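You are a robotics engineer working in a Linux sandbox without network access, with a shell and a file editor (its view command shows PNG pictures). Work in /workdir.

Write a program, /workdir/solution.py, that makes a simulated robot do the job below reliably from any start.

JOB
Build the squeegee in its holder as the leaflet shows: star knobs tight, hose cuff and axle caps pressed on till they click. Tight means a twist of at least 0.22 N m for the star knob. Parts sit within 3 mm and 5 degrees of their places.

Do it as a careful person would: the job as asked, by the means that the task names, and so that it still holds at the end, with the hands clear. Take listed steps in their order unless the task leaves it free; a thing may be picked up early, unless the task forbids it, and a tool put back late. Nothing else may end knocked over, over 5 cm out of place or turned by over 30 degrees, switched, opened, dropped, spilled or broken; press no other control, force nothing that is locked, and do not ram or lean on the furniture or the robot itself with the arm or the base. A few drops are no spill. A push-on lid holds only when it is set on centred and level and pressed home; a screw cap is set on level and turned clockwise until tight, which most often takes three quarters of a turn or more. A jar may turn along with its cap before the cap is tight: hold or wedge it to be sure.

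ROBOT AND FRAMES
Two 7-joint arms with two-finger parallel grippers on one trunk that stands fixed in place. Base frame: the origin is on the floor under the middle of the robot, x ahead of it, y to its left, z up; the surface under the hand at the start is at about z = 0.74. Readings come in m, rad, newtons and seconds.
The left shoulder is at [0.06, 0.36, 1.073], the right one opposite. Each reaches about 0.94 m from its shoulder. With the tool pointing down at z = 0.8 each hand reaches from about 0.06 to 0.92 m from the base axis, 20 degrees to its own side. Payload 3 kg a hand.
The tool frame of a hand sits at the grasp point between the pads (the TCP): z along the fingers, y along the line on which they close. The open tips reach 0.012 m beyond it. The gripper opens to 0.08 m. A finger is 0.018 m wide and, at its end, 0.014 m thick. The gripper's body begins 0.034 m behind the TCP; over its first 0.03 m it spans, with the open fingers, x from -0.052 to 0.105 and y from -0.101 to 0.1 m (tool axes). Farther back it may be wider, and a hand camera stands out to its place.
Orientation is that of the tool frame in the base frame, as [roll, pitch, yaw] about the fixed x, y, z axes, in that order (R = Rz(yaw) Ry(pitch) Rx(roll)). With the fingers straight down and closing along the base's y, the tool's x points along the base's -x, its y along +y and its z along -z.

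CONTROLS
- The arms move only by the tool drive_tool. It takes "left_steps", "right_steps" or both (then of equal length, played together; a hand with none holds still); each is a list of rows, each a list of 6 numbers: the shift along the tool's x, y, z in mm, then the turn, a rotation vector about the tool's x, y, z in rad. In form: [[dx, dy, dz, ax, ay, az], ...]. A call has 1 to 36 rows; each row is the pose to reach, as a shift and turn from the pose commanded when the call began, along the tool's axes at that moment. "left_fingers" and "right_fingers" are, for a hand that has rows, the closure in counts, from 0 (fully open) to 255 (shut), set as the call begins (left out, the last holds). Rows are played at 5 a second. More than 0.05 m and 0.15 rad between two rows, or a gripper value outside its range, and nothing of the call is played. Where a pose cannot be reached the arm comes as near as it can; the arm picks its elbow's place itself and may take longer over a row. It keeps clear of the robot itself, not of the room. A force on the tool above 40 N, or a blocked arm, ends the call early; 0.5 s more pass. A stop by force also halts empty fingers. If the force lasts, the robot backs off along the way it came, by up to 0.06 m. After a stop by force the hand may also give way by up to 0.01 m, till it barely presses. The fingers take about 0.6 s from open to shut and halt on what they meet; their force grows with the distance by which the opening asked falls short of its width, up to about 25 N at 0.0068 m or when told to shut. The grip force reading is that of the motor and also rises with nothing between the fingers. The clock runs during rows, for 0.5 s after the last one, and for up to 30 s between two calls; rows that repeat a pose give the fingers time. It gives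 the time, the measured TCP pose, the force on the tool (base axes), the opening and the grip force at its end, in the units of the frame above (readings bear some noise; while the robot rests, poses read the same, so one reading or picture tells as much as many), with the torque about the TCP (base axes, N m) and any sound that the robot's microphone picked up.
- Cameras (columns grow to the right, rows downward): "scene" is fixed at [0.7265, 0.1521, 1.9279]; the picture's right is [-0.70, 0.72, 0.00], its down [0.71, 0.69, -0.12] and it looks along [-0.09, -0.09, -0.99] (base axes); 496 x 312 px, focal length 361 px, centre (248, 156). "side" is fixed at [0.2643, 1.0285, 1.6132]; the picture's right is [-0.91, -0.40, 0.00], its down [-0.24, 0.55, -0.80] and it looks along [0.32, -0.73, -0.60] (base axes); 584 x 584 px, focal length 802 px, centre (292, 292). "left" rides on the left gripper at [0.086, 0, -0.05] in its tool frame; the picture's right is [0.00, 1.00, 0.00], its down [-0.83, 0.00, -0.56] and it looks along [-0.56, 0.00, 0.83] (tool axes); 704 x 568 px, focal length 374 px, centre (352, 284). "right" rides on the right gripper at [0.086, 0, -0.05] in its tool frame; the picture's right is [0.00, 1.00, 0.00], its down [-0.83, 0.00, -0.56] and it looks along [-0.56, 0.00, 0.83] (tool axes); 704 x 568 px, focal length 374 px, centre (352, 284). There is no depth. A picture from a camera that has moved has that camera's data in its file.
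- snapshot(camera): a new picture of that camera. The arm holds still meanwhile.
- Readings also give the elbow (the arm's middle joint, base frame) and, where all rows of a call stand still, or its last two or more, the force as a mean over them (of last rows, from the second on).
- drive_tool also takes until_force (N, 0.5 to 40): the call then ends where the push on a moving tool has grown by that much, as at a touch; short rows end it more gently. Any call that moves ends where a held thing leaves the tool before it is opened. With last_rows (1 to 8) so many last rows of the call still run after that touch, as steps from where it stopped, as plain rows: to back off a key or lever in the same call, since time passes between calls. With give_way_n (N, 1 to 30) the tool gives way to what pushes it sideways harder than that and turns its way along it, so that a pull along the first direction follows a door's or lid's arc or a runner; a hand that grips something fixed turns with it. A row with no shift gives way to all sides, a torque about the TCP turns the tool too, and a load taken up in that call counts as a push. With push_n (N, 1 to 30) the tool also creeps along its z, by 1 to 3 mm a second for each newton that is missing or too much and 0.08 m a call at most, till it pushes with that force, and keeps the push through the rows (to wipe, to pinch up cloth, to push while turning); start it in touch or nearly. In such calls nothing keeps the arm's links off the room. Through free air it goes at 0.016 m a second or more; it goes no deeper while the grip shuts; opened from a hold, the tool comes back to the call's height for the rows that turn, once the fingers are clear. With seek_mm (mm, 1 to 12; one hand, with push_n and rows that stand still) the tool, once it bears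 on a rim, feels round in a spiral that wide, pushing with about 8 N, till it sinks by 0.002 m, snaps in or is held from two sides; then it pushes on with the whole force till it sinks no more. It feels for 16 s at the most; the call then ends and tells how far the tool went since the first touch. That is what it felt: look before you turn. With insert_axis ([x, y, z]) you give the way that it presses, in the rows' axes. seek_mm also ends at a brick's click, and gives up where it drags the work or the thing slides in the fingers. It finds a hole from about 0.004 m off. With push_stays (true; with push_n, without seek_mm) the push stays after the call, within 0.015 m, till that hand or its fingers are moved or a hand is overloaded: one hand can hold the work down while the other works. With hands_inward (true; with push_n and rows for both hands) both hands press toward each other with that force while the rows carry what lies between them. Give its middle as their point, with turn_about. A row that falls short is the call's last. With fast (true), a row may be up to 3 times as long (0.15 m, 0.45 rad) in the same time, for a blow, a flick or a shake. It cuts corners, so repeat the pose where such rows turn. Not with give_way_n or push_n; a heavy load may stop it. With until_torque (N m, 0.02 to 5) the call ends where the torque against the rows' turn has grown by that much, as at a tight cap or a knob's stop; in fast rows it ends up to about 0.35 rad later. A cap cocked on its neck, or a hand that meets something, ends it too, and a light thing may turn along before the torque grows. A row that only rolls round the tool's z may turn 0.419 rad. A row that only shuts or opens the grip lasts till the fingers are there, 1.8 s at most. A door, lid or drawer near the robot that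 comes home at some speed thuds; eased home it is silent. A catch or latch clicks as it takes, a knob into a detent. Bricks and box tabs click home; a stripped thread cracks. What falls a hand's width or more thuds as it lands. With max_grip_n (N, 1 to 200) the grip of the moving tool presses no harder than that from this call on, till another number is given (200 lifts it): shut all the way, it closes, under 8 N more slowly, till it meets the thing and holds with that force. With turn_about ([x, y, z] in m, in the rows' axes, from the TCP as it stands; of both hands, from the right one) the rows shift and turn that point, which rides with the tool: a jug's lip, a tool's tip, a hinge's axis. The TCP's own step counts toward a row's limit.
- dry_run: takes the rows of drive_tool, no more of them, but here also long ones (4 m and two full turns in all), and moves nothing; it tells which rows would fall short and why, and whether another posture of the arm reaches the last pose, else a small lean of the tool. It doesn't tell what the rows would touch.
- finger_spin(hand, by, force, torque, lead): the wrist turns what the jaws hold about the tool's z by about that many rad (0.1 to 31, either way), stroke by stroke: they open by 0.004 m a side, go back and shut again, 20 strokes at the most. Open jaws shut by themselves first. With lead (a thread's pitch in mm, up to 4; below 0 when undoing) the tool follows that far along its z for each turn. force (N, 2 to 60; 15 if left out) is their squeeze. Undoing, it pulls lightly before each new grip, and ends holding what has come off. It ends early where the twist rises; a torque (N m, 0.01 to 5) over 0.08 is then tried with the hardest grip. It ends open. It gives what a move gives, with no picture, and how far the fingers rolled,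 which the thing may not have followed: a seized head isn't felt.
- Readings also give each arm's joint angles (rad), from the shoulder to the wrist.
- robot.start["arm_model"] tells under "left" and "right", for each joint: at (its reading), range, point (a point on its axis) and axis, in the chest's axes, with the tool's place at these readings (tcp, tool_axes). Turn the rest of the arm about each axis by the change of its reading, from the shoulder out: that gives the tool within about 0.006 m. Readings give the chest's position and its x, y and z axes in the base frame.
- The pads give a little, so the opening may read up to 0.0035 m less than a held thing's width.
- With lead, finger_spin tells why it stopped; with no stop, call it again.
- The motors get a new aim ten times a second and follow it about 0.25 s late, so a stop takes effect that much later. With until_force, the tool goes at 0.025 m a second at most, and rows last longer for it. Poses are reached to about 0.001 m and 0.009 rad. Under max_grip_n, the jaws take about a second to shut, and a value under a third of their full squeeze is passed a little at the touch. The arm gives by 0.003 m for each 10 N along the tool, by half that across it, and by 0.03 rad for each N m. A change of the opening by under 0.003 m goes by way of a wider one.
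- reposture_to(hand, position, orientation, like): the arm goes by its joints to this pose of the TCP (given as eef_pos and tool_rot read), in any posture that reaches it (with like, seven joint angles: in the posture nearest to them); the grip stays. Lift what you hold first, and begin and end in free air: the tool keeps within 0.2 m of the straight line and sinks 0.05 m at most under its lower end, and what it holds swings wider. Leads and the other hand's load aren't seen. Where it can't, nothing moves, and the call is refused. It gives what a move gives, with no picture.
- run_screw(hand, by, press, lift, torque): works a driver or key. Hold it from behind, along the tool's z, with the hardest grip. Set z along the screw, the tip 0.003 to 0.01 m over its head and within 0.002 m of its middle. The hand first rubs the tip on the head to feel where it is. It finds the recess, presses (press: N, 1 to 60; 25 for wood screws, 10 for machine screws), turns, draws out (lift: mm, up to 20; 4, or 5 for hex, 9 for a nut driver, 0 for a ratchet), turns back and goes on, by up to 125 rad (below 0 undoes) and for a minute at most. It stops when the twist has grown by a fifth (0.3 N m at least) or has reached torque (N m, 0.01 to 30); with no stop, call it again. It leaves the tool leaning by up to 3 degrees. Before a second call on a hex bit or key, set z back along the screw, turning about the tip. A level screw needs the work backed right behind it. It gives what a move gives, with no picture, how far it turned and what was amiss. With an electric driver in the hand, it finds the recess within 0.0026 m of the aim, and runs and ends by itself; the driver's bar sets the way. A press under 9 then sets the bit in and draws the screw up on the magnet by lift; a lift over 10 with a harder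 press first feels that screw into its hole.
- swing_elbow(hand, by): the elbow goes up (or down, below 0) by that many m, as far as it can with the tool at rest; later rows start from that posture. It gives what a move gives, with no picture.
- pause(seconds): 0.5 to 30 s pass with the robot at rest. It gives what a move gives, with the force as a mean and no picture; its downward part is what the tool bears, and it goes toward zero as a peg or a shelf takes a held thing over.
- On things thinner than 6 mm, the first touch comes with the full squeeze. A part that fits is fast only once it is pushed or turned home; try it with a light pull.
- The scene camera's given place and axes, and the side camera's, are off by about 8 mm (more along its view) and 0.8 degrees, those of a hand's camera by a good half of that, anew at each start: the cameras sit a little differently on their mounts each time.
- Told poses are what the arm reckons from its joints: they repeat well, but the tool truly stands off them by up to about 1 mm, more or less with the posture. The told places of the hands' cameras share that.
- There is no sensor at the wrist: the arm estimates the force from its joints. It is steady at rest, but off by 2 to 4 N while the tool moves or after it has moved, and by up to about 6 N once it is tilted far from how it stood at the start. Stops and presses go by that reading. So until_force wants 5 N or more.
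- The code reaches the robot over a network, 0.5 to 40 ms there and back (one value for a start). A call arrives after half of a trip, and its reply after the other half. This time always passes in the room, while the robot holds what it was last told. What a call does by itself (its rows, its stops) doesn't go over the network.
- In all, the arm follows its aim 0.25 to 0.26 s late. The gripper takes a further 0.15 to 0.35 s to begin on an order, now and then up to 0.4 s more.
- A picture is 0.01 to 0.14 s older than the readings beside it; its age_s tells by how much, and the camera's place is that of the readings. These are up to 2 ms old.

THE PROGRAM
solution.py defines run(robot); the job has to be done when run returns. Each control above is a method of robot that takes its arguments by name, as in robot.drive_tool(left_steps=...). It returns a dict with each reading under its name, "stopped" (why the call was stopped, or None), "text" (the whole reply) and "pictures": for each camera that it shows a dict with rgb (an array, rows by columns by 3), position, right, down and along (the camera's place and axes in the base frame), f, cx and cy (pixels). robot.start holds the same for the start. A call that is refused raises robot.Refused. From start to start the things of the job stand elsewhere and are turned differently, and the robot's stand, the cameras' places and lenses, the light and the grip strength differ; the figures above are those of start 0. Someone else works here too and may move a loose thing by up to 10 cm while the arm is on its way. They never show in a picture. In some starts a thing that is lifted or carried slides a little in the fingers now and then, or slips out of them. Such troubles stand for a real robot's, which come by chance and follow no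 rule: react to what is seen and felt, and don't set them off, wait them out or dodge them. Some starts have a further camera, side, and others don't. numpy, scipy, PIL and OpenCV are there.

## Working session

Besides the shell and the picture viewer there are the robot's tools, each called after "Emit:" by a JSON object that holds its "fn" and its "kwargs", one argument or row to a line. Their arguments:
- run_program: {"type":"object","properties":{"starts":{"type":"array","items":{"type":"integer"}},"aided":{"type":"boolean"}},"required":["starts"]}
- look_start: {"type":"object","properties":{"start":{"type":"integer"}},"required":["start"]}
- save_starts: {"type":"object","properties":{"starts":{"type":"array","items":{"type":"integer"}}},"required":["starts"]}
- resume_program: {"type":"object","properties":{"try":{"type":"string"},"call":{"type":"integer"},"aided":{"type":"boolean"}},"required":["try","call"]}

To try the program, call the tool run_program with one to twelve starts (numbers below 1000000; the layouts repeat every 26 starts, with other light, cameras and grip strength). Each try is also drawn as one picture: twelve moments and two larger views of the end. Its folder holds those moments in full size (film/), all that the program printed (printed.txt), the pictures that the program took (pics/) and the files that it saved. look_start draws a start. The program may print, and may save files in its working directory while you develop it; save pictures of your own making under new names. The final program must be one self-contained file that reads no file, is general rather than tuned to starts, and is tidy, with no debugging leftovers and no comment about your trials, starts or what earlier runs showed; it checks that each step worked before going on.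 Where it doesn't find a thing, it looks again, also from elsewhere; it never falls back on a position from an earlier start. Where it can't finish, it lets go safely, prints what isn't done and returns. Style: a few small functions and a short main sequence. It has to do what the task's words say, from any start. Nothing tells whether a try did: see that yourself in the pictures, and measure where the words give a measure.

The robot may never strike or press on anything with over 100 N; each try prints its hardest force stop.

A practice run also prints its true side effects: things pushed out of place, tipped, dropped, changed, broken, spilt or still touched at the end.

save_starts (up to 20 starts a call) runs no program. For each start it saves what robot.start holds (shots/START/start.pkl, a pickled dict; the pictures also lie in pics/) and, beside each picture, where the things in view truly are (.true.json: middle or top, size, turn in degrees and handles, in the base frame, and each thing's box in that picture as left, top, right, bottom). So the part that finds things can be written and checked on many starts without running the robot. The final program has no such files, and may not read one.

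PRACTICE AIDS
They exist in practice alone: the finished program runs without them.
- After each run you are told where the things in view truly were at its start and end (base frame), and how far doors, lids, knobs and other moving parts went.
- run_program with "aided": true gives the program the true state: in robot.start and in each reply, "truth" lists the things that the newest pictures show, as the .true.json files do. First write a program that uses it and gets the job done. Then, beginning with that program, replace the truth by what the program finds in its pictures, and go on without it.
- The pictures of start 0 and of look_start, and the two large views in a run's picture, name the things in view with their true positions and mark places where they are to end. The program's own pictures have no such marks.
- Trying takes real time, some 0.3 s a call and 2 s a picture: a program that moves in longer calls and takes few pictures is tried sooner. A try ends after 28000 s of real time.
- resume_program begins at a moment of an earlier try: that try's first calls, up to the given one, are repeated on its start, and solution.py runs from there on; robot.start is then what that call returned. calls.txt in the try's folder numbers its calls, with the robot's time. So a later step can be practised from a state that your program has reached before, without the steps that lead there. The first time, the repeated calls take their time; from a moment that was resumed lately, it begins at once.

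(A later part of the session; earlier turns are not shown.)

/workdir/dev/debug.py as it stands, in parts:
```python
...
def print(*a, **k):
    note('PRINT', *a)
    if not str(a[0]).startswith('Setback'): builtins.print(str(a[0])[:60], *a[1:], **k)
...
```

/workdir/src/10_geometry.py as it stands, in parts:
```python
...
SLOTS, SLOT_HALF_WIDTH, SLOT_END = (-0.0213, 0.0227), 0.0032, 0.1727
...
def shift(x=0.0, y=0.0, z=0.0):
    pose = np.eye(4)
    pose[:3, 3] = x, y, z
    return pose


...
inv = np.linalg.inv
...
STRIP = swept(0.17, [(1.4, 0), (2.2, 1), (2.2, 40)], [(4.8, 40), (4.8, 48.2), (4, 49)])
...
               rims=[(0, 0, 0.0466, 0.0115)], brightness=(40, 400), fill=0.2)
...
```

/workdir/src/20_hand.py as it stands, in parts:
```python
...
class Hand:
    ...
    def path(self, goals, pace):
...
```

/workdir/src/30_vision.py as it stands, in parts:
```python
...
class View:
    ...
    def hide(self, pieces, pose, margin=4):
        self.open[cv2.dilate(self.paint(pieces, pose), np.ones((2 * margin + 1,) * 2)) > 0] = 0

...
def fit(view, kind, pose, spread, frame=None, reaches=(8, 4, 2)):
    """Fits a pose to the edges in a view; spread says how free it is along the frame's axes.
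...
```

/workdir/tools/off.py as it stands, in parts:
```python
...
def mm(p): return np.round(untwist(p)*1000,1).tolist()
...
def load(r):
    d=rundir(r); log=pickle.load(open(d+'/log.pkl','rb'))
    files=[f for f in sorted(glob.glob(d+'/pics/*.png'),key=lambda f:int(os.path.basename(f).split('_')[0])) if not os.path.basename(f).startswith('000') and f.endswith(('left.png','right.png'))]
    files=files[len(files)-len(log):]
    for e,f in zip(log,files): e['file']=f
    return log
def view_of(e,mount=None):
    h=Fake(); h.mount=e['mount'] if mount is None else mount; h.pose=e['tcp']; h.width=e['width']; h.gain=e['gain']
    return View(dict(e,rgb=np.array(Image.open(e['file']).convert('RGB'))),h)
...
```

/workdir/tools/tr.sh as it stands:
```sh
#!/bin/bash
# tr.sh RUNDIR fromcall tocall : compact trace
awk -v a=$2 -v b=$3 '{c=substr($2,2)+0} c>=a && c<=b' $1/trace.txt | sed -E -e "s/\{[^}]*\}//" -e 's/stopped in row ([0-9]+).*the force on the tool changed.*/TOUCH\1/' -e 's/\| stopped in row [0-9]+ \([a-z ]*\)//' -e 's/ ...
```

```bash
cd /workdir && grep -E 'TORQUE|OPEN|FULL|OFF' runs/027_start84/trace.txt | sed -E 's/^\[[^]]*\] //; s/, / /g' | cut -c1-170; for s in 54 59; do echo $s; grep TORQUE runs/026_start$s/trace.txt | sed -E 's/^\[[^]]*\] TORQUE //; s/ yaw.* T \[[^,]*, [^,]*, ([^]]*)\].*/:\1/' | tr '\n' ' '; done
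```

```text
FULL {'name': 'star knob' 'centre': [0.82 0.085 0.831] 'size': [0.035 0.035 0.026] 'yaw': -61.0 'tilt': 0 'foot_top_z': [0.818 0.844]}
OFF [-0.0066 -0.0014  0.0498]
TORQUE 0 0.00 -61.0 [0.821 0.085 0.831] [-0.16 0.11 0.13] [-1.2 0.3 1.6] False
TORQUE 0 0.40 -84.0 [0.821 0.085 0.831] [-0.26 0.01 0.03] [-0.4 1.8 -0.6] False
TORQUE 0 0.80 -107.0 [0.82 0.085 0.831] [-0.19 0.19 -0.02] [4.3 2.8 0.9] False
TORQUE 0 1.20 -130.0 [0.82 0.085 0.831] [-0.2 0.16 0.09] [4.0 1.2 2.1] False
OPEN [-0.24 0.13 -0.01] -130.0
TORQUE 1 0.00 -130.0 [0.821 0.085 0.831] [-0.27 0.09 0.01] [0.0 4.1 0.9] False
TORQUE 1 0.10 -135.0 [0.821 0.085 0.831] [-0.18 0.09 -0.04] [-0.3 3.6 0.5] False
TORQUE 1 0.20 -141.0 [0.821 0.085 0.831] [-0.22 0.04 0.01] [0.4 4.7 1.2] False
TORQUE 1 0.30 -147.0 [0.821 0.085 0.831] [-0.23 0.2 0.01] [0.4 4.2 0.7] False
TORQUE 1 0.40 -153.0 [0.821 0.085 0.831] [-0.36 -0.07 0.03] [-0.5 5.5 1.3] False
TORQUE 1 0.50 -159.0 [0.82 0.085 0.831] [-0.15 0.08 0.03] [-0.8 4.9 2.5] False
TORQUE 1 0.60 -164.0 [0.82 0.085 0.831] [-0.11 0.08 0.09] [4.7 2.1 1.7] False
TORQUE 1 0.70 -170.0 [0.82 0.085 0.831] [-0.14 0.11 0.08] [5.3 1.0 2.0] False
TORQUE 1 0.80 -175.0 [0.82 0.085 0.831] [0.0 -0.03 0.09] [5.1 0.7 1.4] False
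TORQUE 1 0.90 179.0 [0.82 0.085 0.831] [-0.21 0.28 0.08] [6.1 1.8 0.6] False
TORQUE 1 1.00 174.0 [0.82 0.085 0.831] [-0.23 -0.02 0.18] [3.9 1.9 3.1] False
TORQUE 1 1.10 168.0 [0.82 0.085 0.831] [-0.3 0.21 0.08] [4.6 1.9 2.2] False
TORQUE 1 1.20 166.0 [0.82 0.085 0.831] [0.03 0.0 0.28] [4.3 1.5 2.3] False
OPEN [-0.14 0.06 0.06] 166.0
TORQUE 2 0.00 166.0 [0.821 0.085 0.831] [-0.27 0.0 -0.04] [-2.0 3.4 1.4] False
TORQUE 2 0.10 162.0 [0.821 0.085 0.831] [-0.13 0.14 0.16] [1.0 0.8 0.9] False
TORQUE 2 0.20 162.0 [0.821 0.085 0.831] [0.05 0.08 0.13] [0.2 -1.2 1.6] False
TORQUE 2 0.30 160.0 [0.821 0.085 0.831] [-0.3 -0.12 0.2] [0.8 1.0 0.7] False
TORQUE 2 0.40 156.0 [0.821 0.085 0.831] [-0.14 0.16 0.18] [-0.2 -0.3 3.4] False
TORQUE 2 0.50 150.0 [0.821 0.085 0.831] [-0.54 0.15 0.26] [-0.1 1.9 1.4] False
TORQUE 2 0.60 147.0 [0.821 0.085 0.831] [0.28 0.17 0.03] [1.2 -0.7 0.5] False
TORQUE 2 0.70 143.0 [0.821 0.085 0.831] [-0.19 0.12 0.36] [-1.9 3.6 2.7] False
TORQUE 2 0.80 143.0 [0.821 0.085 0.831] [-0.16 0.28 0.31] [0.0 3.8 3.9] False
TORQUE 2 0.90 142.0 [0.821 0.085 0.831] [-0.01 0.02 0.18] [-1.4 2.6 3.8] False
TORQUE 2 1.00 142.0 [0.821 0.085 0.831] [0.05 -0.05 0.32] [-1.0 2.6 3.4] False
TORQUE 2 1.10 141.0 [0.821 0.085 0.831] [-0.27 0.11 0.36] [-0.5 5.9 3.2] False
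TORQUE 2 1.20 141.0 [0.821 0.085 0.831] [-0.25 0.08 0.39] [-0.1 4.8 2.6] False
OPEN [-0.19 0.15 0.1] 141.0
TORQUE 3 0.00 141.0 [0.821 0.085 0.831] [-0.04 0.12 0.07] [0.5 -0.2 1.5] False
TORQUE 3 0.10 140.0 [0.821 0.085 0.831] [-0.02 0.15 0.25] [2.1 -0.4 2.0] False
TORQUE 3 0.20 140.0 [0.821 0.085 0.831] [-0.35 0.13 0.3] [2.9 -0.4 2.1] False
TORQUE 3 0.30 139.0 [0.821 0.085 0.831] [-0.12 0.13 0.41] [0.2 1.4 0.5] False
TORQUE 3 0.40 139.0 [0.821 0.085 0.831] [-0.32 0.22 0.28] [-2.9 1.6 5.7] False
TORQUE 3 0.50 138.0 [0.821 0.085 0.831] [-0.19 0.0 0.17] [0.0 -0.2 1.8] False
TORQUE 3 0.60 138.0 [0.821 0.085 0.831] [-0.32 -0.03 0.2] [-4.0 1.6 1.1] False
TORQUE 3 0.70 138.0 [0.821 0.085 0.831] [-0.39 0.22 0.26] [0.6 1.6 2.5] False
TORQUE 3 0.80 137.0 [0.821 0.085 0.831] [0.2 0.02 0.21] [0.7 -0.6 2.3] False
TORQUE 3 0.90 136.0 [0.821 0.085 0.831] [-0.15 0.02 0.35] [0.7 4.2 2.5] False
TORQUE 3 1.00 136.0 [0.821 0.085 0.831] [-0.44 0.03 0.31] [-1.1 4.4 1.7] False
TORQUE 3 1.10 136.0 [0.821 0.085 0.831] [0.1 0.12 0.25] [-0.7 3.7 1.7] False
TORQUE 3 1.20 135.0 [0.821 0.085 0.831] [-0.13 0.19 0.25] [4.3 2.5 2.1] False
OPEN [-0.3 0.13 -0.03] 135.0
54
after:0.03 open:0.03 back:-0.02 shut:-0.02 0.27:0.09 0.24:0.22 0.21:0.25 0.18:0.27 0.15:0.14 0.12:0.36 0.09:0.28 0.06:0.32 0.03:0.21 0.00:0.25 -0.03:0.25 -0.06:0.28 -0.09:0.18 -0.12:0.3 -0.15:0.17 -0.18:0.32 -0.21:0.12 -0.24:0.2 -0.27:0.22 -0.30:0.18 -0.33:0.14 -0.36:0.22 -0.39:0.38 -0.42:0.39 -0.45:0.29 -0.48:0.29 open:0.01 59
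after:-0.07 open:0.06 back:0.07 shut:0.09 0.27:0.33 0.24:0.26 0.21:0.3 0.18:0.5 0.15:0.4 0.12:0.39 0.09:0.39 0.06:0.41 0.03:0.47 0.00:0.4 -0.03:0.55 -0.06:0.59 -0.09:0.48 -0.12:0.43 -0.15:0.46 -0.18:0.47 -0.21:0.46 -0.24:0.4 -0.27:0.56 -0.30:0.45 -0.33:0.37 -0.36:0.48 -0.39:0.37 -0.42:0.62 -0.45:0.41 -0.48:0.45 open:0.11 
```

```bash
cd /workdir
tools/tr.sh runs/026_start5 55 66; echo; tools/tr.sh runs/026_start5 79 84;  echo; tools/tr.sh runs/026_start5 98 104
```

```text
c55 v20 l travel>go 18 w>0.0800  p [0.6461 0.2623 0.8588] miss [0.2 -0.2 -0.1 2.0 0.1 2.8] F [-0.5 0.4 -0.2] w 0.0801 0.1 
c57 v21 l pick_arc>go 4 w>0.0220  p [0.6459 0.2624 0.8173] miss [0.1 -0.2 0.1 3.4 -4.2 4.2] F [-0.9 -0.1 -0.8] w 0.0225 0.0 
c58 v21 l pick_arc>feel 8   p [0.6457 0.2627 0.7925] miss [-0.1 0.1 0.3 3.4 -4.2 4.2] F [-0.4 -0.8 0.5] w 0.0225 0.0 
c59 v21 l take>grip 1 w>0.0000  p [0.6456 0.2626 0.7924] miss [-0.2 0.0 0.2 3.7 -2.2 3.2] F [-0.7 -0.9 0.8] w 0.009 39.3 
c60 v21 l travel>go 17   p [0.8352 0.2485 0.869] miss [0.1 0.0 -0.3 3.2 -2.7 2.4] F [-1.2 -0.8 -0.9] w 0.009 39.7 
c61 v22 HELD notched rubber strip 0.73 [-0.3 -0.3 0.4 7.3 -1.4 -10.5]
c61 v22   fit body sup 0.40 at [0.8067 0.15 0.7916] moved [1.0 1.2 -0.0 0.0 -0.0 -2.0]
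c62 v22 l trim>go 3   p [0.8367 0.2502 0.8496] miss [-0.0 0.3 -0.1 -0.9 0.5 -4.2] F [-1.1 -0.4 -1.7] w 0.009 38.8 
c63 v22 l fit_strip>trim 2   p [0.8366 0.2494 0.85] miss [-0.2 -0.1 0.1 0.6 2.6 0.5] F [-0.6 0.0 -1.2] w 0.009 39.4 
c64 v22 l fit_strip>feel 18   p [0.8364 0.2501 0.8412] miss [-0.3 1.8 35.5 -28.5 2.0 4.8] F [-1.0 -0.3 -1.2] w 0.009 38.7 TOUCH6
c65 v22 l fit_strip>feel 15   p [0.8368 0.2498 0.8412] miss [0.1 1.5 35.5 -28.5 2.0 4.8] F [-1.8 -1.0 -0.9] w 0.009 39.3 TOUCH3
c65 v22 PRINT Setback: the notched rubber strip did not enter its slot.
c66 v22 l put_back>feel 4   p [0.8371 0.2486 0.851] miss [0.3 -1.2 -0.2 2.6 -8.5 0.2] F [-0.3 -0.1 -2.1] w 0.009 39.3 

c79 v24 l travel>go 17   p [0.8352 0.2488 0.8694] miss [0.2 0.1 0.0 4.0 2.4 1.0] F [-2.0 0.1 -0.3] w 0.009 38.7 
c80 v25 HELD notched rubber strip 0.7 [0.3 -0.6 0.1 -0.9 -5.5 -5.1]
c80 v25   fit body sup 0.37 at [0.8066 0.148 0.7915] moved [0.9 -0.8 -0.1 0.0 -0.0 -1.3]
c81 v25 l trim>go 3   p [0.8363 0.2477 0.8495] miss [-0.3 0.2 0.1 0.8 4.2 -1.6] F [-0.2 -0.7 -1.9] w 0.009 38.9 
c82 v25 l fit_strip>trim 2   p [0.8363 0.2479 0.8494] miss [-0.6 0.6 0.1 2.9 -1.2 -2.1] F [-0.5 -1.1 -1.2] w 0.009 39.2 
c83 v25 l fit_strip>feel 18   p [0.8366 0.2479 0.8414] miss [-0.0 1.9 36.0 -27.8 -5.5 -0.5] F [-1.0 -0.4 -2.3] w 0.009 39.0 TOUCH6
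c84 v25 l fit_strip>feel 15   p [0.8368 0.2474 0.8416] miss [0.2 1.4 36.2 -30.1 -1.1 2.5] F [-2.0 0.7 -1.3] w 0.009 38.9 TOUCH3
c84 v25 PRINT Setback: the notched rubber strip did not enter its slot.

c98 v27 l travel>go 17   p [0.8359 0.2481 0.868] miss [0.3 -0.6 -0.9 3.8 1.2 -4.9] F [0.5 -0.9 -1.9] w 0.009 38.8 
c99 v28 HELD notched rubber strip 0.73 [-0.0 0.4 -0.7 10.0 -5.7 -4.9]
c99 v28   fit body sup 0.21 at [0.8064 0.149 0.7916] moved [0.7 0.2 0.0 0.0 -0.0 -0.2]
c100 v28 l trim>go 3   p [0.8356 0.2484 0.8482] miss [0.4 -0.4 -0.0 1.3 2.7 -0.1] F [-1.0 -1.6 -0.1] w 0.009 39.7 
c101 v28 l fit_strip>trim 2   p [0.8348 0.2497 0.8482] miss [-0.0 0.6 -0.0 -5.8 -2.3 0.0] F [-0.7 -1.0 -1.2] w 0.009 39.0 
c102 v28 l fit_strip>feel 18   p [0.8352 0.2471 0.8044] miss [-0.0 -0.2 0.2 -4.0 4.5 -0.0] F [0.3 -0.4 0.3] w 0.009 38.7 
c103 v28 l let_go>grip 1 w>0.0170  p [0.8352 0.2471 0.8044] miss [-0.0 -0.2 0.2 -4.0 4.5 -0.0] F [1.0 -1.1 0.6] w 0.0171 0.0 
c104 v28 l let_go>go 4   p [0.8351 0.2473 0.8545] miss [-0.1 0.0 0.3 -4.0 4.5 -0.0] F [0.0 -1.4 -0.2] w 0.0171 0.0 
```

```bash
cd /workdir && cat > /tmp/g.py <<'E'
import sys; sys.path.insert(0,'/workdir/tools')
from off import *
np.set_printoptions(precision=1)
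for d in sorted(glob.glob('/workdir/runs/026_start*'))+sorted(glob.glob('/workdir/runs/025_start[124]*')):
    out=[]
    for i,e in enumerate(load(d)):
        if e['tag']!='fit_strip' or not e['fits']: continue
        n,_,p1,s=e['fits'][0]; b=e['body']@shift(-.0007); v=view_of(e); v.hide(STRIP,p1)
        if 'notched' in n: v.hide(STRIP[18:],b@shift(SLOTS[0],0,-.04))
        try: p,s=fit(v,BODY,b,(0.001, 0.001, 0.0003, 0, 0, 0.004), reaches=(4, 2)); m=mm(inv(b)@p); out.append(f"{n[0]} {s:.2f} {m[0]} {m[1]} {m[5]}")
        except Setback: out.append('none')
    print(d[-10:],' | '.join(out))
E
python3 /tmp/g.py
```

```text
26_start10 p 0.79 0.1 0.4 0.8 | n 0.53 -0.4 -0.5 3.8
26_start15 p 0.46 -0.2 -0.4 -3.5 | n 0.57 -0.6 -0.5 -0.2
026_start5 p 0.74 -0.2 0.3 0.1 | n 0.37 0.2 0.2 0.2 | n 0.31 0.2 0.1 0.3 | n 0.34 0.4 0.1 0.0
26_start51 p 0.72 0.0 0.1 0.3 | n 0.28 -1.0 0.1 -1.2
26_start54 p 0.72 -0.1 0.6 -1.2 | n 0.33 -1.2 0.5 -0.6
26_start59 p 0.61 0.0 -0.1 -0.3 | n 0.66 -0.6 -0.0 1.6
26_start60 p 0.59 -0.1 0.0 1.0 | n 0.63 -0.6 -0.1 -0.9
26_start63 p 0.65 -0.4 0.0 0.1 | n 0.26 -1.0 0.2 -3.5
26_start66 p 0.76 -0.2 0.4 -1.1 | n 0.42 -0.8 0.4 1.6
26_start69 p 0.64 0.2 -0.3 3.4 | n 0.30 -0.2 -0.2 2.4
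26_start81 p 0.65 0.3 0.0 -1.0 | n 0.51 0.1 0.1 -0.1
26_start84 p 0.50 -0.5 -0.0 -0.7 | n 0.47 -0.6 0.1 0.7
25_start10 
25_start13 p 0.82 -0.3 0.2 1.8 | n 0.63 -0.6 0.2 2.8
25_start14 p 0.67 -0.3 0.1 2.3 | n 0.57 -0.6 -0.2 2.3
25_start15 
25_start21 
25_start24 p 0.77 0.1 0.5 -0.6 | n 0.61 -0.5 0.6 2.6
25_start25 
025_start4 p 0.67 -0.8 -0.3 2.2 | n 0.38 -0.8 -0.2 1.3
```

```bash
cd /workdir && ls && wc -l src/*.py dev/*.py && cat build.sh
```

```text
__pycache__
build.sh
dev
pics
res.sh
runs
shots
solution.py
src
start0
tools
   238 src/10_geometry.py
   163 src/20_hand.py
   371 src/30_vision.py
   141 src/40_survey.py
   248 src/45_plan.py
    45 src/48_check.py
   124 src/50_arcs.py
   210 src/60_round.py
   124 src/70_body.py
    73 src/80_run.py
   132 dev/debug.py
    12 dev/e1.py
    24 dev/e2.py
    29 dev/e3.py
    21 dev/e4.py
    21 dev/e5.py
    50 dev/lib0.py
    13 dev/t1.py
    18 dev/t2.py
    13 dev/t3.py
    42 dev/x1.py
    43 dev/x2.py
  2155 total
#!/bin/bash
# build.sh final | build.sh [before-hooks file] ; DEV='python line' is appended after the hooks
cd /workdir
if [ "$1" = final ]; then cat src/*.py > solution.py
else cat src/*.py "$@" dev/debug.py > solution.py; echo "$DEV" >> solution.py; fi
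python3 -m py_compile solution.py
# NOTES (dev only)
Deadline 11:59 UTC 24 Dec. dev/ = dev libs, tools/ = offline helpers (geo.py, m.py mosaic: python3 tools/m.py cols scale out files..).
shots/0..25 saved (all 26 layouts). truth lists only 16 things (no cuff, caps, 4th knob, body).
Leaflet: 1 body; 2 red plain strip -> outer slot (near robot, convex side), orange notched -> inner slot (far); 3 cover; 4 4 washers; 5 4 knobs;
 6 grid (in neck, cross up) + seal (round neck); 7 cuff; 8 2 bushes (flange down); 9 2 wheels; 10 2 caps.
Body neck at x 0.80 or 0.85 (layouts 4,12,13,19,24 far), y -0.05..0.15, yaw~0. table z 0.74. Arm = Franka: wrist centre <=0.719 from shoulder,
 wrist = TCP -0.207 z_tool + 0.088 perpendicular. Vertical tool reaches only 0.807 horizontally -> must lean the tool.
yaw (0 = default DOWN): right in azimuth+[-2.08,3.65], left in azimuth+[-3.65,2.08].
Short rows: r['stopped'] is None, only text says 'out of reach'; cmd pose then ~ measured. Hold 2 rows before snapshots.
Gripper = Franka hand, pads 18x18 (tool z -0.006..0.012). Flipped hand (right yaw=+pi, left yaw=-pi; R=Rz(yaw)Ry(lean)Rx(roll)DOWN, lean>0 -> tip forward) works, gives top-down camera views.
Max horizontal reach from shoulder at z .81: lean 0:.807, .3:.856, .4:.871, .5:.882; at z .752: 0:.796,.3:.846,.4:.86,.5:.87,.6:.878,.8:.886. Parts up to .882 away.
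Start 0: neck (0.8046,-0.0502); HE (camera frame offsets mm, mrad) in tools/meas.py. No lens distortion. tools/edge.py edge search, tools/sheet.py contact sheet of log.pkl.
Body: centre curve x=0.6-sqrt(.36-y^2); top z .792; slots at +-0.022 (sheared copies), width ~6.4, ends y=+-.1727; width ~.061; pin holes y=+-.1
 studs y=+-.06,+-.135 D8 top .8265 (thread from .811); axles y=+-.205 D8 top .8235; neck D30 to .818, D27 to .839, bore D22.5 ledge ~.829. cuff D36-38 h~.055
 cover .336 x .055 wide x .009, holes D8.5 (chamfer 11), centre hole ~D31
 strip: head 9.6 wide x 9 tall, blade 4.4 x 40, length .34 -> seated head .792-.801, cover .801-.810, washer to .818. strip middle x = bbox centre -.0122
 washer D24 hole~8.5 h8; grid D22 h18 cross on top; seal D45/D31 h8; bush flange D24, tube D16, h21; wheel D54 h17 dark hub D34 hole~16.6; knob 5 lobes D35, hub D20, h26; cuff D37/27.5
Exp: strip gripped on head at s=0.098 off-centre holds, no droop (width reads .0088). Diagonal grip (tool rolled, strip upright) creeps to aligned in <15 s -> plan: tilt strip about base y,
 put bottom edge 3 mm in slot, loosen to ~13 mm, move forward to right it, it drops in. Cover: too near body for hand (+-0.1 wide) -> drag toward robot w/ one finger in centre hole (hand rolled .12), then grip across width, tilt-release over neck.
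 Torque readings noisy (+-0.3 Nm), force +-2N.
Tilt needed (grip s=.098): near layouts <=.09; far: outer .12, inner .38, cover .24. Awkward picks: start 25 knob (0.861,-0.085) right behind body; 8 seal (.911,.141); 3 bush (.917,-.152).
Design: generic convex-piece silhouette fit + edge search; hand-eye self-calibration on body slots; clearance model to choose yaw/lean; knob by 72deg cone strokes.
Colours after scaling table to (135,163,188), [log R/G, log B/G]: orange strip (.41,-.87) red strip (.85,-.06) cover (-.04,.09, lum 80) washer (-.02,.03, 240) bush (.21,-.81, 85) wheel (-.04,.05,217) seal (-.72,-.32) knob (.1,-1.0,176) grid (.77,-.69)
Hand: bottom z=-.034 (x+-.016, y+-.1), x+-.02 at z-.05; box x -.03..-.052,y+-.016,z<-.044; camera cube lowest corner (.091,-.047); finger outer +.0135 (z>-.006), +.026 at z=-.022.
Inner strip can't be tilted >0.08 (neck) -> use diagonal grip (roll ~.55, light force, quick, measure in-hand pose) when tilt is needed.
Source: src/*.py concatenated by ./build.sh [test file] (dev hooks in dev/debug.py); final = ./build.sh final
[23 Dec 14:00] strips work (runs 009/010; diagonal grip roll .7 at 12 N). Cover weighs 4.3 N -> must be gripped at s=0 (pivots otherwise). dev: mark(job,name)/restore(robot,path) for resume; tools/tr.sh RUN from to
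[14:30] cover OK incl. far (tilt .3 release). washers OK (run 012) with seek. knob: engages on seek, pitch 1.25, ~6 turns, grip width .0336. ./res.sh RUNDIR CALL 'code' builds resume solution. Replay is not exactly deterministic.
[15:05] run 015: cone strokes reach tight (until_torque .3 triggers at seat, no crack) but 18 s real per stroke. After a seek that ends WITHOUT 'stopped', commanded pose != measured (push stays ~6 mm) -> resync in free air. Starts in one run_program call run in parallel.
[15:25] shuffle drive (pads rubbing) rocks the body, slow. Roll-only strokes with lean: tilt torque .6-1 Nm, 3.9 s/stroke, no real-time gain. Sim is ~3-5x slower than sim time once a knob is on. Keep cone strokes. Knob can slide 3 mm/tilt 5deg in fingers (still went on).
```

```bash
cd /workdir && cat src/10_geometry.py src/20_hand.py
```

```text
"""Builds the squeegee in its holder, step by step as the leaflet shows.

Each hand first calibrates its camera on the slots of the squeegee body. Each part is then
found by its colour, measured by fitting its outline, measured again in the fingers, set on
with a guarded move and checked. The tool leans away from the shoulder to gain reach.
Lengths are in metres and angles in radians; a pose is a 4 x 4 matrix in the base frame.
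"""
import re
from contextlib import suppress
from copy import copy
from dataclasses import dataclass, field, replace
from functools import cache, partial
from itertools import product

import cv2
import numpy as np
from scipy.optimize import least_squares
from scipy.spatial.transform import Rotation

TABLE = 0.74
PLATE, PLATE_THICKNESS = 0.052, 0.016   # the top of the body over the bench
ARC = 0.6                   # radius of the body, the strips and the cover
SLOTS, SLOT_HALF_WIDTH, SLOT_END = (-0.0213, 0.0227), 0.0032, 0.1727
STUDS, AXLES = (0.135, 0.06, -0.06, -0.135), (0.205, -0.205)
STUD_TOP, AXLE_TOP, NECK_TOP = 0.0345, 0.0315, 0.047     # over the top of the body
LOBE = 2 * np.pi / 5        # from one lobe of a knob to the next
LEAD = 0.00125 / 2 / np.pi  # how far a knob sinks for each radian
THREAD = 12 * np.pi         # how far a knob turns at least before it meets its washer
KNOB_GRIP = 33              # N; the pads then slip at about 0.4 N m, which spares the thread
UPPER_ARM, FOREARM = 0.3266, 0.3928
OVER_PINS = TABLE + PLATE + PLATE_THICKNESS + 0.013
AWKWARD = 2.5               # the cost from which a way to grip a part is avoided
TRAVEL = 0.93               # height of the TCP between places
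POSTURE = [-0.25, 0.25, 0, 2.0, -0.1, 0.7, -2.8]    # joint angles of an arm at rest


class Setback(Exception):
    """A step did not go as planned."""


# ---------------------------------------------------------------- poses

def shift(x=0.0, y=0.0, z=0.0):
    pose = np.eye(4)
    pose[:3, 3] = x, y, z
    return pose


def turn(x=0.0, y=0.0, z=0.0):
    pose = np.eye(4)
    pose[:3, :3] = Rotation.from_rotvec([x, y, z]).as_matrix()
    return pose


def twist(step):
    return shift(*step[:3]) @ turn(*step[3:])


def untwist(pose):
    return np.r_[pose[:3, 3], Rotation.from_matrix(pose[:3, :3]).as_rotvec()]


def apply(pose, points):
    return np.asarray(points) @ pose[:3, :3].T + pose[:3, 3]


inv = np.linalg.inv
DOWN = np.diag([-1.0, 1.0, -1.0, 1.0])


def tool(position, yaw, lean=0.0, roll=0.0):
    """A tool pose. At yaw 0 the camera is on the robot's side; a lean lifts the camera."""
    return shift(*position) @ turn(z=yaw) @ turn(y=lean) @ turn(x=roll) @ DOWN


def raised(pose, by):
    return shift(z=by) @ pose


def at_height(pose, z):
    return raised(pose, z - pose[2, 3])


def heading(pose):
    return np.arctan2(pose[1, 0], pose[0, 0])


def wrapped(angle):
    return (angle + np.pi) % (2 * np.pi) - np.pi


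def distance(a, b):
    return np.linalg.norm(a[:3, 3] - b[:3, 3])


def sag(y):
    """How far the arc runs ahead of its middle at y."""
    return ARC - np.sqrt(ARC ** 2 - np.square(y))


def on_arc(y, z=0.0, x=0.0):
    return shift(sag(y) + x, y, z)


def slid(pose, by):
    """The pose of an arc that has slid along itself."""
    return pose @ shift(ARC) @ turn(z=by / ARC) @ shift(-ARC)


# ---------------------------------------------------------------- parts

def ring(radius, z, count=32, lobes=0.0):
    angle = np.linspace(0, 2 * np.pi, count, endpoint=False)
    radius = radius + lobes * np.cos(5 * angle)
    return np.c_[radius * np.cos(angle), radius * np.sin(angle), np.full(count, z)]


def turned(*profile):
    """A convex turned piece, from (radius, height) pairs in millimetres."""
    return [np.vstack([ring(r / 1000, z / 1000) for r, z in profile])]


def pillar(y, radius, foot, top):
    """A round piece that stands on the arc at y."""
    return apply(on_arc(y), np.vstack([ring(radius, foot), ring(radius, top)]))


def swept(half_length, *sections):
    """Convex pieces of an arc, from cross-sections of (half width, height) in millimetres."""
    pieces, stations = [], np.linspace(-half_length, half_length, 19)
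    for section in sections:
        cuts = [[(sag(y) + side * w / 1000, y, z / 1000) for w, z in section for side in (-1, 1)]
                for y in stations]
        pieces += [np.array(a + b) for a, b in zip(cuts, cuts[1:])]
    return pieces


def star():
    """Convex pieces of the star knob: its hub and the wedges of its five-lobed head."""
    rings = [ring(r / 1000, z / 1000, 40, 0.00175) for r, z in ((14.9, 13.8), (15.7, 14.7), (15.7, 24), (13.7, 26))]
    wedges = [np.array([r[j] for r in rings for j in (i - 1, i)] + [(0, 0, 0.0138), (0, 0, 0.026)])
              for i in range(40)]
    return wedges + turned((8.2, 0), (9.2, 1), (9.2, 14))


@dataclass(eq=False)
class Kind:
    name: str
    pieces: list
    contrast: tuple         # weights of R, G and B in which the part outshines its background
    hue: tuple              # log(R/G) and log(B/G) under the bench's white balance, where it is pale
    grip_width: float
    grip_height: float = 0.002                  # of the fingertips over the part's foot
    brightness: tuple = (25, 400)
    hue_spread: float = 0.3
    fill: float = 0.6                           # least share of its outline that has this colour
    rims: list = field(default_factory=list)    # dark holes in the top, as (x, y, z, radius)
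    wall: float = 0.0                           # how far off its axis a ring is taken by its wall
    squeeze: float = 200
    tilts: tuple = ()                           # at which it rests when it has fallen over
    mouth: float = None                         # a radius at which its foot is hollow and its top is not

    def __post_init__(self):
        corners = np.vstack(self.pieces)
        radii = np.linalg.norm(corners[:, :2], axis=1)
        self.height, self.radius = corners[:, 2].max(), radii.max()
        self.grip_top = corners[radii > min(self.grip_width / 2, self.radius) - 0.0002, 2].max()
        self.widest = np.percentile(corners[radii > self.radius - 0.0002, 2], [0, 100])

    def resting(self, tilt):
        """Its pose with the top tilted toward -x, from the point of the bench under its middle."""
        pose = turn(y=-tilt) @ shift(z=-self.height / 2)
        return raised(pose, -apply(pose, np.vstack(self.pieces))[:, 2].min())


@dataclass(eq=False)
class Part:
    kind: Kind
    pose: np.ndarray
    score: float = 0.0

    @property
    def middle(self):
        return self.pose @ shift(z=self.kind.height / 2)

    @property
    def tilt(self):
        return np.arccos(np.clip(self.pose[2, 2], -1, 1))

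    @property
    def fallen(self):
        return self.tilt > 0.5

    @property
    def corners(self):
        return apply(self.pose, np.vstack(self.kind.pieces))


WARM, WHITE = (1, 0, -1), (1, 0, 0)
TUMBLES = (np.pi / 2, np.pi)
STRIP = swept(0.17, [(1.4, 0), (2.2, 1), (2.2, 40)], [(4.8, 40), (4.8, 48.2), (4, 49)])
PLAIN = Kind("plain rubber strip", STRIP, (1, -1, 0), (0.85, -0.05), 0.0096)
NOTCHED = Kind("notched rubber strip", STRIP, (0, 1, -1), (0.41, -0.87), 0.0096)
COVER = Kind("clamp cover", swept(0.168, [(27.5, 0), (27.5, 9)]), (0, 0, -1), (-0.04, 0.09), 0.055,
             brightness=(40, 125), hue_spread=0.12)
WASHER = Kind("thick washer", turned((11.5, 0), (12.15, 0.6), (12.15, 7.4), (11.5, 8)), (2, 0, -1.3), (-0.02, 0.03),
              0.024, brightness=(140, 400), hue_spread=0.11)
KNOB = Kind("star knob", star(), WARM, (0.04, -0.55), 0.034, 0.0085, brightness=(70, 400),
            tilts=(1.0, *TUMBLES), mouth=0.001)
GRID = Kind("debris grid", turned((11, 0), (11, 17.4), (10.4, 18)), WARM, (0.6, -0.41), 0.022, 0.0105, hue_spread=0.34,
            fill=0.45, tilts=TUMBLES, mouth=0.0)
SEAL = Kind("neck seal", turned((22, 0), (22.6, 0.7), (22.6, 7.3), (22, 8)), (-1, 2, -1), (-0.72, -0.32), 0.009,
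            0.003, hue_spread=0.45, fill=0.45, wall=0.018, squeeze=6)
CUFF = Kind("hose cuff", turned((18.6, 0), (19.6, 1), (19.6, 49.6), (18.6, 50.6)), (-1.4, 0, 1), (-0.7, 0.55),
            0.039, 0.028, tilts=(np.pi / 2,))
BUSH = Kind("flanged bush", turned((11.4, 0), (11.9, 0.5), (11.9, 2.5)) + turned((8, 2.5), (8, 19.6), (6.5, 21)),
            WARM, (0.13, -0.52), 0.016, 0.005, hue_spread=0.4, tilts=(1.8, np.pi))
WHEEL = Kind("bumper wheel", turned((25.5, 0), (27, 1.5), (27, 15.5), (25.5, 17)), WHITE, (-0.03, 0.04), 0.054,
             0.006, brightness=(150, 400), hue_spread=0.12, fill=0.45, rims=[(0, 0, 0.017, 0.0168)])
CAP = Kind("axle cap", turned((10.3, 0), (11, 0.7), (11, 12.4), (7, 14.5), (1, 15.2)), (1, -1, 0), (0.75, -0.02),
           0.022, 0.002, tilts=TUMBLES, mouth=0.001)
ARCS = (PLAIN, NOTCHED, COVER)
ROUND = (WASHER, KNOB, GRID, SEAL, CUFF, BUSH, WHEEL, CAP)
# What shows best of a part in the fingers and on the body, and which part marks another's post.
HUB = replace(WHEEL, pieces=turned((16.9, 18), (16.9, 18.1)), contrast=(-1, 0, 0), rims=[],
              brightness=(20, 130), hue_spread=0.25)
NECK = replace(HUB, name="neck", pieces=turned((13.6, 45.8), (12.6, 47)), contrast=WHITE,
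               rims=[(0, 0, 0.0466, 0.0115)], brightness=(40, 400), fill=0.2)
SHOWING = {PLAIN: replace(PLAIN, pieces=STRIP[18:]), NOTCHED: replace(NOTCHED, pieces=STRIP[18:]), WHEEL: HUB,
           GRID: replace(GRID, pieces=turned((11.3, 9), (11.3, 17.4), (10.6, 18)))}
GUIDES = {KNOB: WASHER, GRID: NECK, CUFF: SEAL, WHEEL: BUSH, CAP: WHEEL}

PINS, PIN_RADIUS = (0.1, -0.1), 0.0035
POSTS = [(0, 0.015, NECK_TOP), *((y, 0.004, STUD_TOP) for y in STUDS), *((y, 0.004, AXLE_TOP) for y in AXLES)]
POST_PIECES = [pillar(y, radius, 0, top) for y, radius, top in POSTS]
BODY = Kind("squeegee body", swept(0.223, [(30.5, -16), (30.5, 0)]) + POST_PIECES, (1 / 3, 1 / 3, 1 / 3), (0, 0), 0.03)
HOLDER = (swept(0.2, [(40, -52), (40, -46)]) + [pillar(y, 0.012, -0.046, -0.012) for y in PINS]
          + [pillar(y, PIN_RADIUS, -0.012, 0) for y in PINS] + [pillar(y, 0.008, -0.046, -0.04) for y in (0.181, -0.181)])


# ---------------------------------------------------------------- moving

class Hand:
    """One arm with its gripper and camera. Both hands share one dict of readings."""

    def __init__(self, robot, name, readings):
        self.robot, self.name, self.readings = robot, name, readings
        self.side = 1 if name == "left" else -1
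        model = robot.start["arm_model"][name]
        self.shoulder = np.add(readings["chest position"], model["point"][0])
        self.aim = self.pose
        self.mount = np.zeros(6)        # true place of the camera, from its told place
        self.body = None                # the squeegee body as this hand sees it
        self.gain = bench_gain(robot.start["pictures"][name])
        self.source = None              # the pose in which it took what it holds
        self.clicked = False

    def read(self, what):
        return np.array(self.readings[f"{self.name}_{what}"])

    @property
    def pose(self):
        pose = shift(*self.read("eef_pos"))
        pose[:3, :3] = Rotation.from_euler("xyz", self.read("tool_rot")).as_matrix()
        return pose

    @property
    def width(self):
        return float(self.read("gripper_width"))

    def bearing(self, position):
        return np.arctan2(position[1] - self.shoulder[1], position[0] - self.shoulder[0])

    def wrist(self, pose):
        """How far the shoulder is from the wrist along and across the tool, and the last joint's turn."""
        x, y, z = (self.shoulder - pose[:3, 3]) @ pose[:3, :3]
        middle = -self.side * 0.8
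        return z + 0.207, np.hypot(x, y) - 0.088, middle + wrapped(np.arctan2(y, x) - middle)

    def angles(self, pose):
        """Position, tilt vector and yaw of a tool pose, the yaw within the wrist's travel."""
        axis = np.cross([0, 0, -1], pose[:3, 2])
        sine = np.linalg.norm(axis)
        tilt = axis * np.arctan2(sine, -pose[2, 2]) / max(sine, 1e-12)
        near = self.bearing(pose[:3, 3]) + self.wrist(pose)[2]
        return np.r_[pose[:3, 3], tilt, near + wrapped(heading(turn(*-tilt) @ pose @ DOWN) - near)]

    def reaches(self, *poses, spare=0.006):
        """Whether the arm is long enough for the poses, and its last two joints have the travel."""
        for along, across, roll in map(self.wrist, poses):
            length = np.hypot(along, across)
            if not (0.25 < length < UPPER_ARM + FOREARM - spare and -3.55 < self.side * roll < 1.98):
                return False
            elbow = np.arccos((length ** 2 + FOREARM ** 2 - UPPER_ARM ** 2) / (2 * length * FOREARM))
            if np.arctan2(across, -along) - elbow < -0.33:
                return False
        return True

    def play(self, poses, width=None, **options):
        """Plays one row for each pose. Returns why the call ended early, or None."""
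        rows = [untwist(inv(self.aim) @ pose) * [1000, 1000, 1000, 1, 1, 1] for pose in poses]
        options[self.name + "_steps"] = np.round(rows, 5).tolist()
        if width is not None:
            options[self.name + "_fingers"] = int(np.clip(round(255 * (1 - width / 0.08)), 0, 255))
        try:
            reply = self.robot.drive_tool(**options)
        except self.robot.Refused as refusal:
            raise Setback(f"a move was refused: {refusal}") from refusal
        self.readings.update(reply)
        self.clicked |= bool(re.search(r"heard:.*(click|snap)", reply["text"]))
        short = "out of reach" if "out of reach" in reply["text"] else None
        ended = reply["stopped"] or short
        self.aim = self.pose if ended else poses[-1]
        return ended

    def path(self, goals, pace):
        poses, start = [], self.angles(self.aim)
        for goal in map(self.angles, goals):
            step = goal - start
            swing = np.linalg.norm(step[3:6]) + abs(step[6])
            count = int(max(np.linalg.norm(step[:3]) / pace, swing / 0.14)) + 1
            for q in np.linspace(start, goal, count + 1)[1:]:
                poses.append(shift(*q[:3]) @ turn(*q[3:6]) @ turn(z=q[6]) @ DOWN)
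            start = goal
        return poses

    def go(self, *goals, width=None, pace=0.045, settle=2):
        """Moves through free air by way of the goals."""
        poses = self.path(goals, pace)
        poses += poses[-1:] * settle
        while poses:
            swings = [np.linalg.norm(untwist(inv(self.aim) @ pose)[3:]) for pose in poses[:36]]
            count = next((i for i, swing in enumerate(swings) if swing > 2.8), len(swings))
            ended = self.play(poses[:count], width)
            if ended:
                raise Setback(f"the {self.name} hand was stopped: {ended}")
            poses, width = poses[count:], None
        if settle and distance(self.pose, self.aim) > 0.001:
            self.aim = self.pose

    def trim(self, goal, width=None):
        """Moves to the goal and takes up what the arm leaves of the way."""
        self.go(goal, width=width)
        miss = untwist(inv(self.pose) @ goal)
        if np.linalg.norm(miss[:3]) > 0.0004 or np.linalg.norm(miss[3:]) > 0.004:
            self.play([self.aim @ twist(miss)] * 2)

    def travel(self, goal, width=None, height=TRAVEL, pace=0.045):
        """Goes up, across and down to the goal."""
        up = at_height(self.aim, max(height, self.aim[2, 3]))
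        self.go(up, at_height(goal, max(height, goal[2, 3])), goal, width=width, pace=pace)

    def feel(self, *goals, force=6, pace=0.004):
        """Moves gently by way of the goals. Returns whether it met something."""
        poses = self.path(goals, pace)[:35]
        met = self.play(poses + poses[-1:], until_force=force)
        if met and force < 8:       # the reading jumps in free air too, so a light touch has to be felt twice
            poses = poses[np.argmin([distance(pose, self.pose) for pose in poses]) + 1:] + poses[-1:]
            met = self.play(poses, until_force=force)
        return bool(met)

    def seek(self, force=10):
        """Presses down and feels round for the way in. Returns whether it found one."""
        ended = self.play([self.aim] * 2, push_n=force, seek_mm=4, insert_axis=(-self.aim[2, :3]).tolist())
        self.aim = self.pose
        return bool(ended)

    def grip(self, width, squeeze=200):
        self.play([self.aim], width, max_grip_n=squeeze)

    def take(self, kind, squeeze=None):
        """Shuts the fingers on a part and checks that they hold it."""
        self.grip(0, squeeze or kind.squeeze)
        if not -0.005 < self.width - kind.grip_width < 0.009 or distance(self.pose, self.aim) > 0.005:
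            raise Setback(f"the fingers missed the {kind.name}")
        self.source, self.clicked = self.aim, False

    def let_go(self, play=0.008):
        self.grip(self.width + play)
        self.source = None
        self.go(raised(self.aim, 0.05))

    def look(self):
        return View(self.robot.snapshot(camera=self.name)["pictures"][self.name], self)

    @property
    def twisted(self):
        """Whether the shoulder has drifted toward a posture in which it runs out of travel."""
        return abs(self.read("joint angles")[[0, 2]]).max() > 1.25

    def park(self):
        rest = tool(np.r_[self.shoulder[:2] + [0.62, self.side * 0.15], 1.0], -self.side * 2.6, 0.2)
        with suppress(Setback):
            if distance(self.aim, rest) > 0.01:
                self.travel(rest)
        if self.twisted and self.aim[2, 3] > TRAVEL - 0.01:
            with suppress(self.robot.Refused):
                self.readings.update(self.robot.reposture_to(
                    hand=self.name, position=rest[:3, 3].tolist(), like=POSTURE,
                    orientation=Rotation.from_matrix(rest[:3, :3]).as_euler("xyz").tolist()))
                self.aim = self.pose
```

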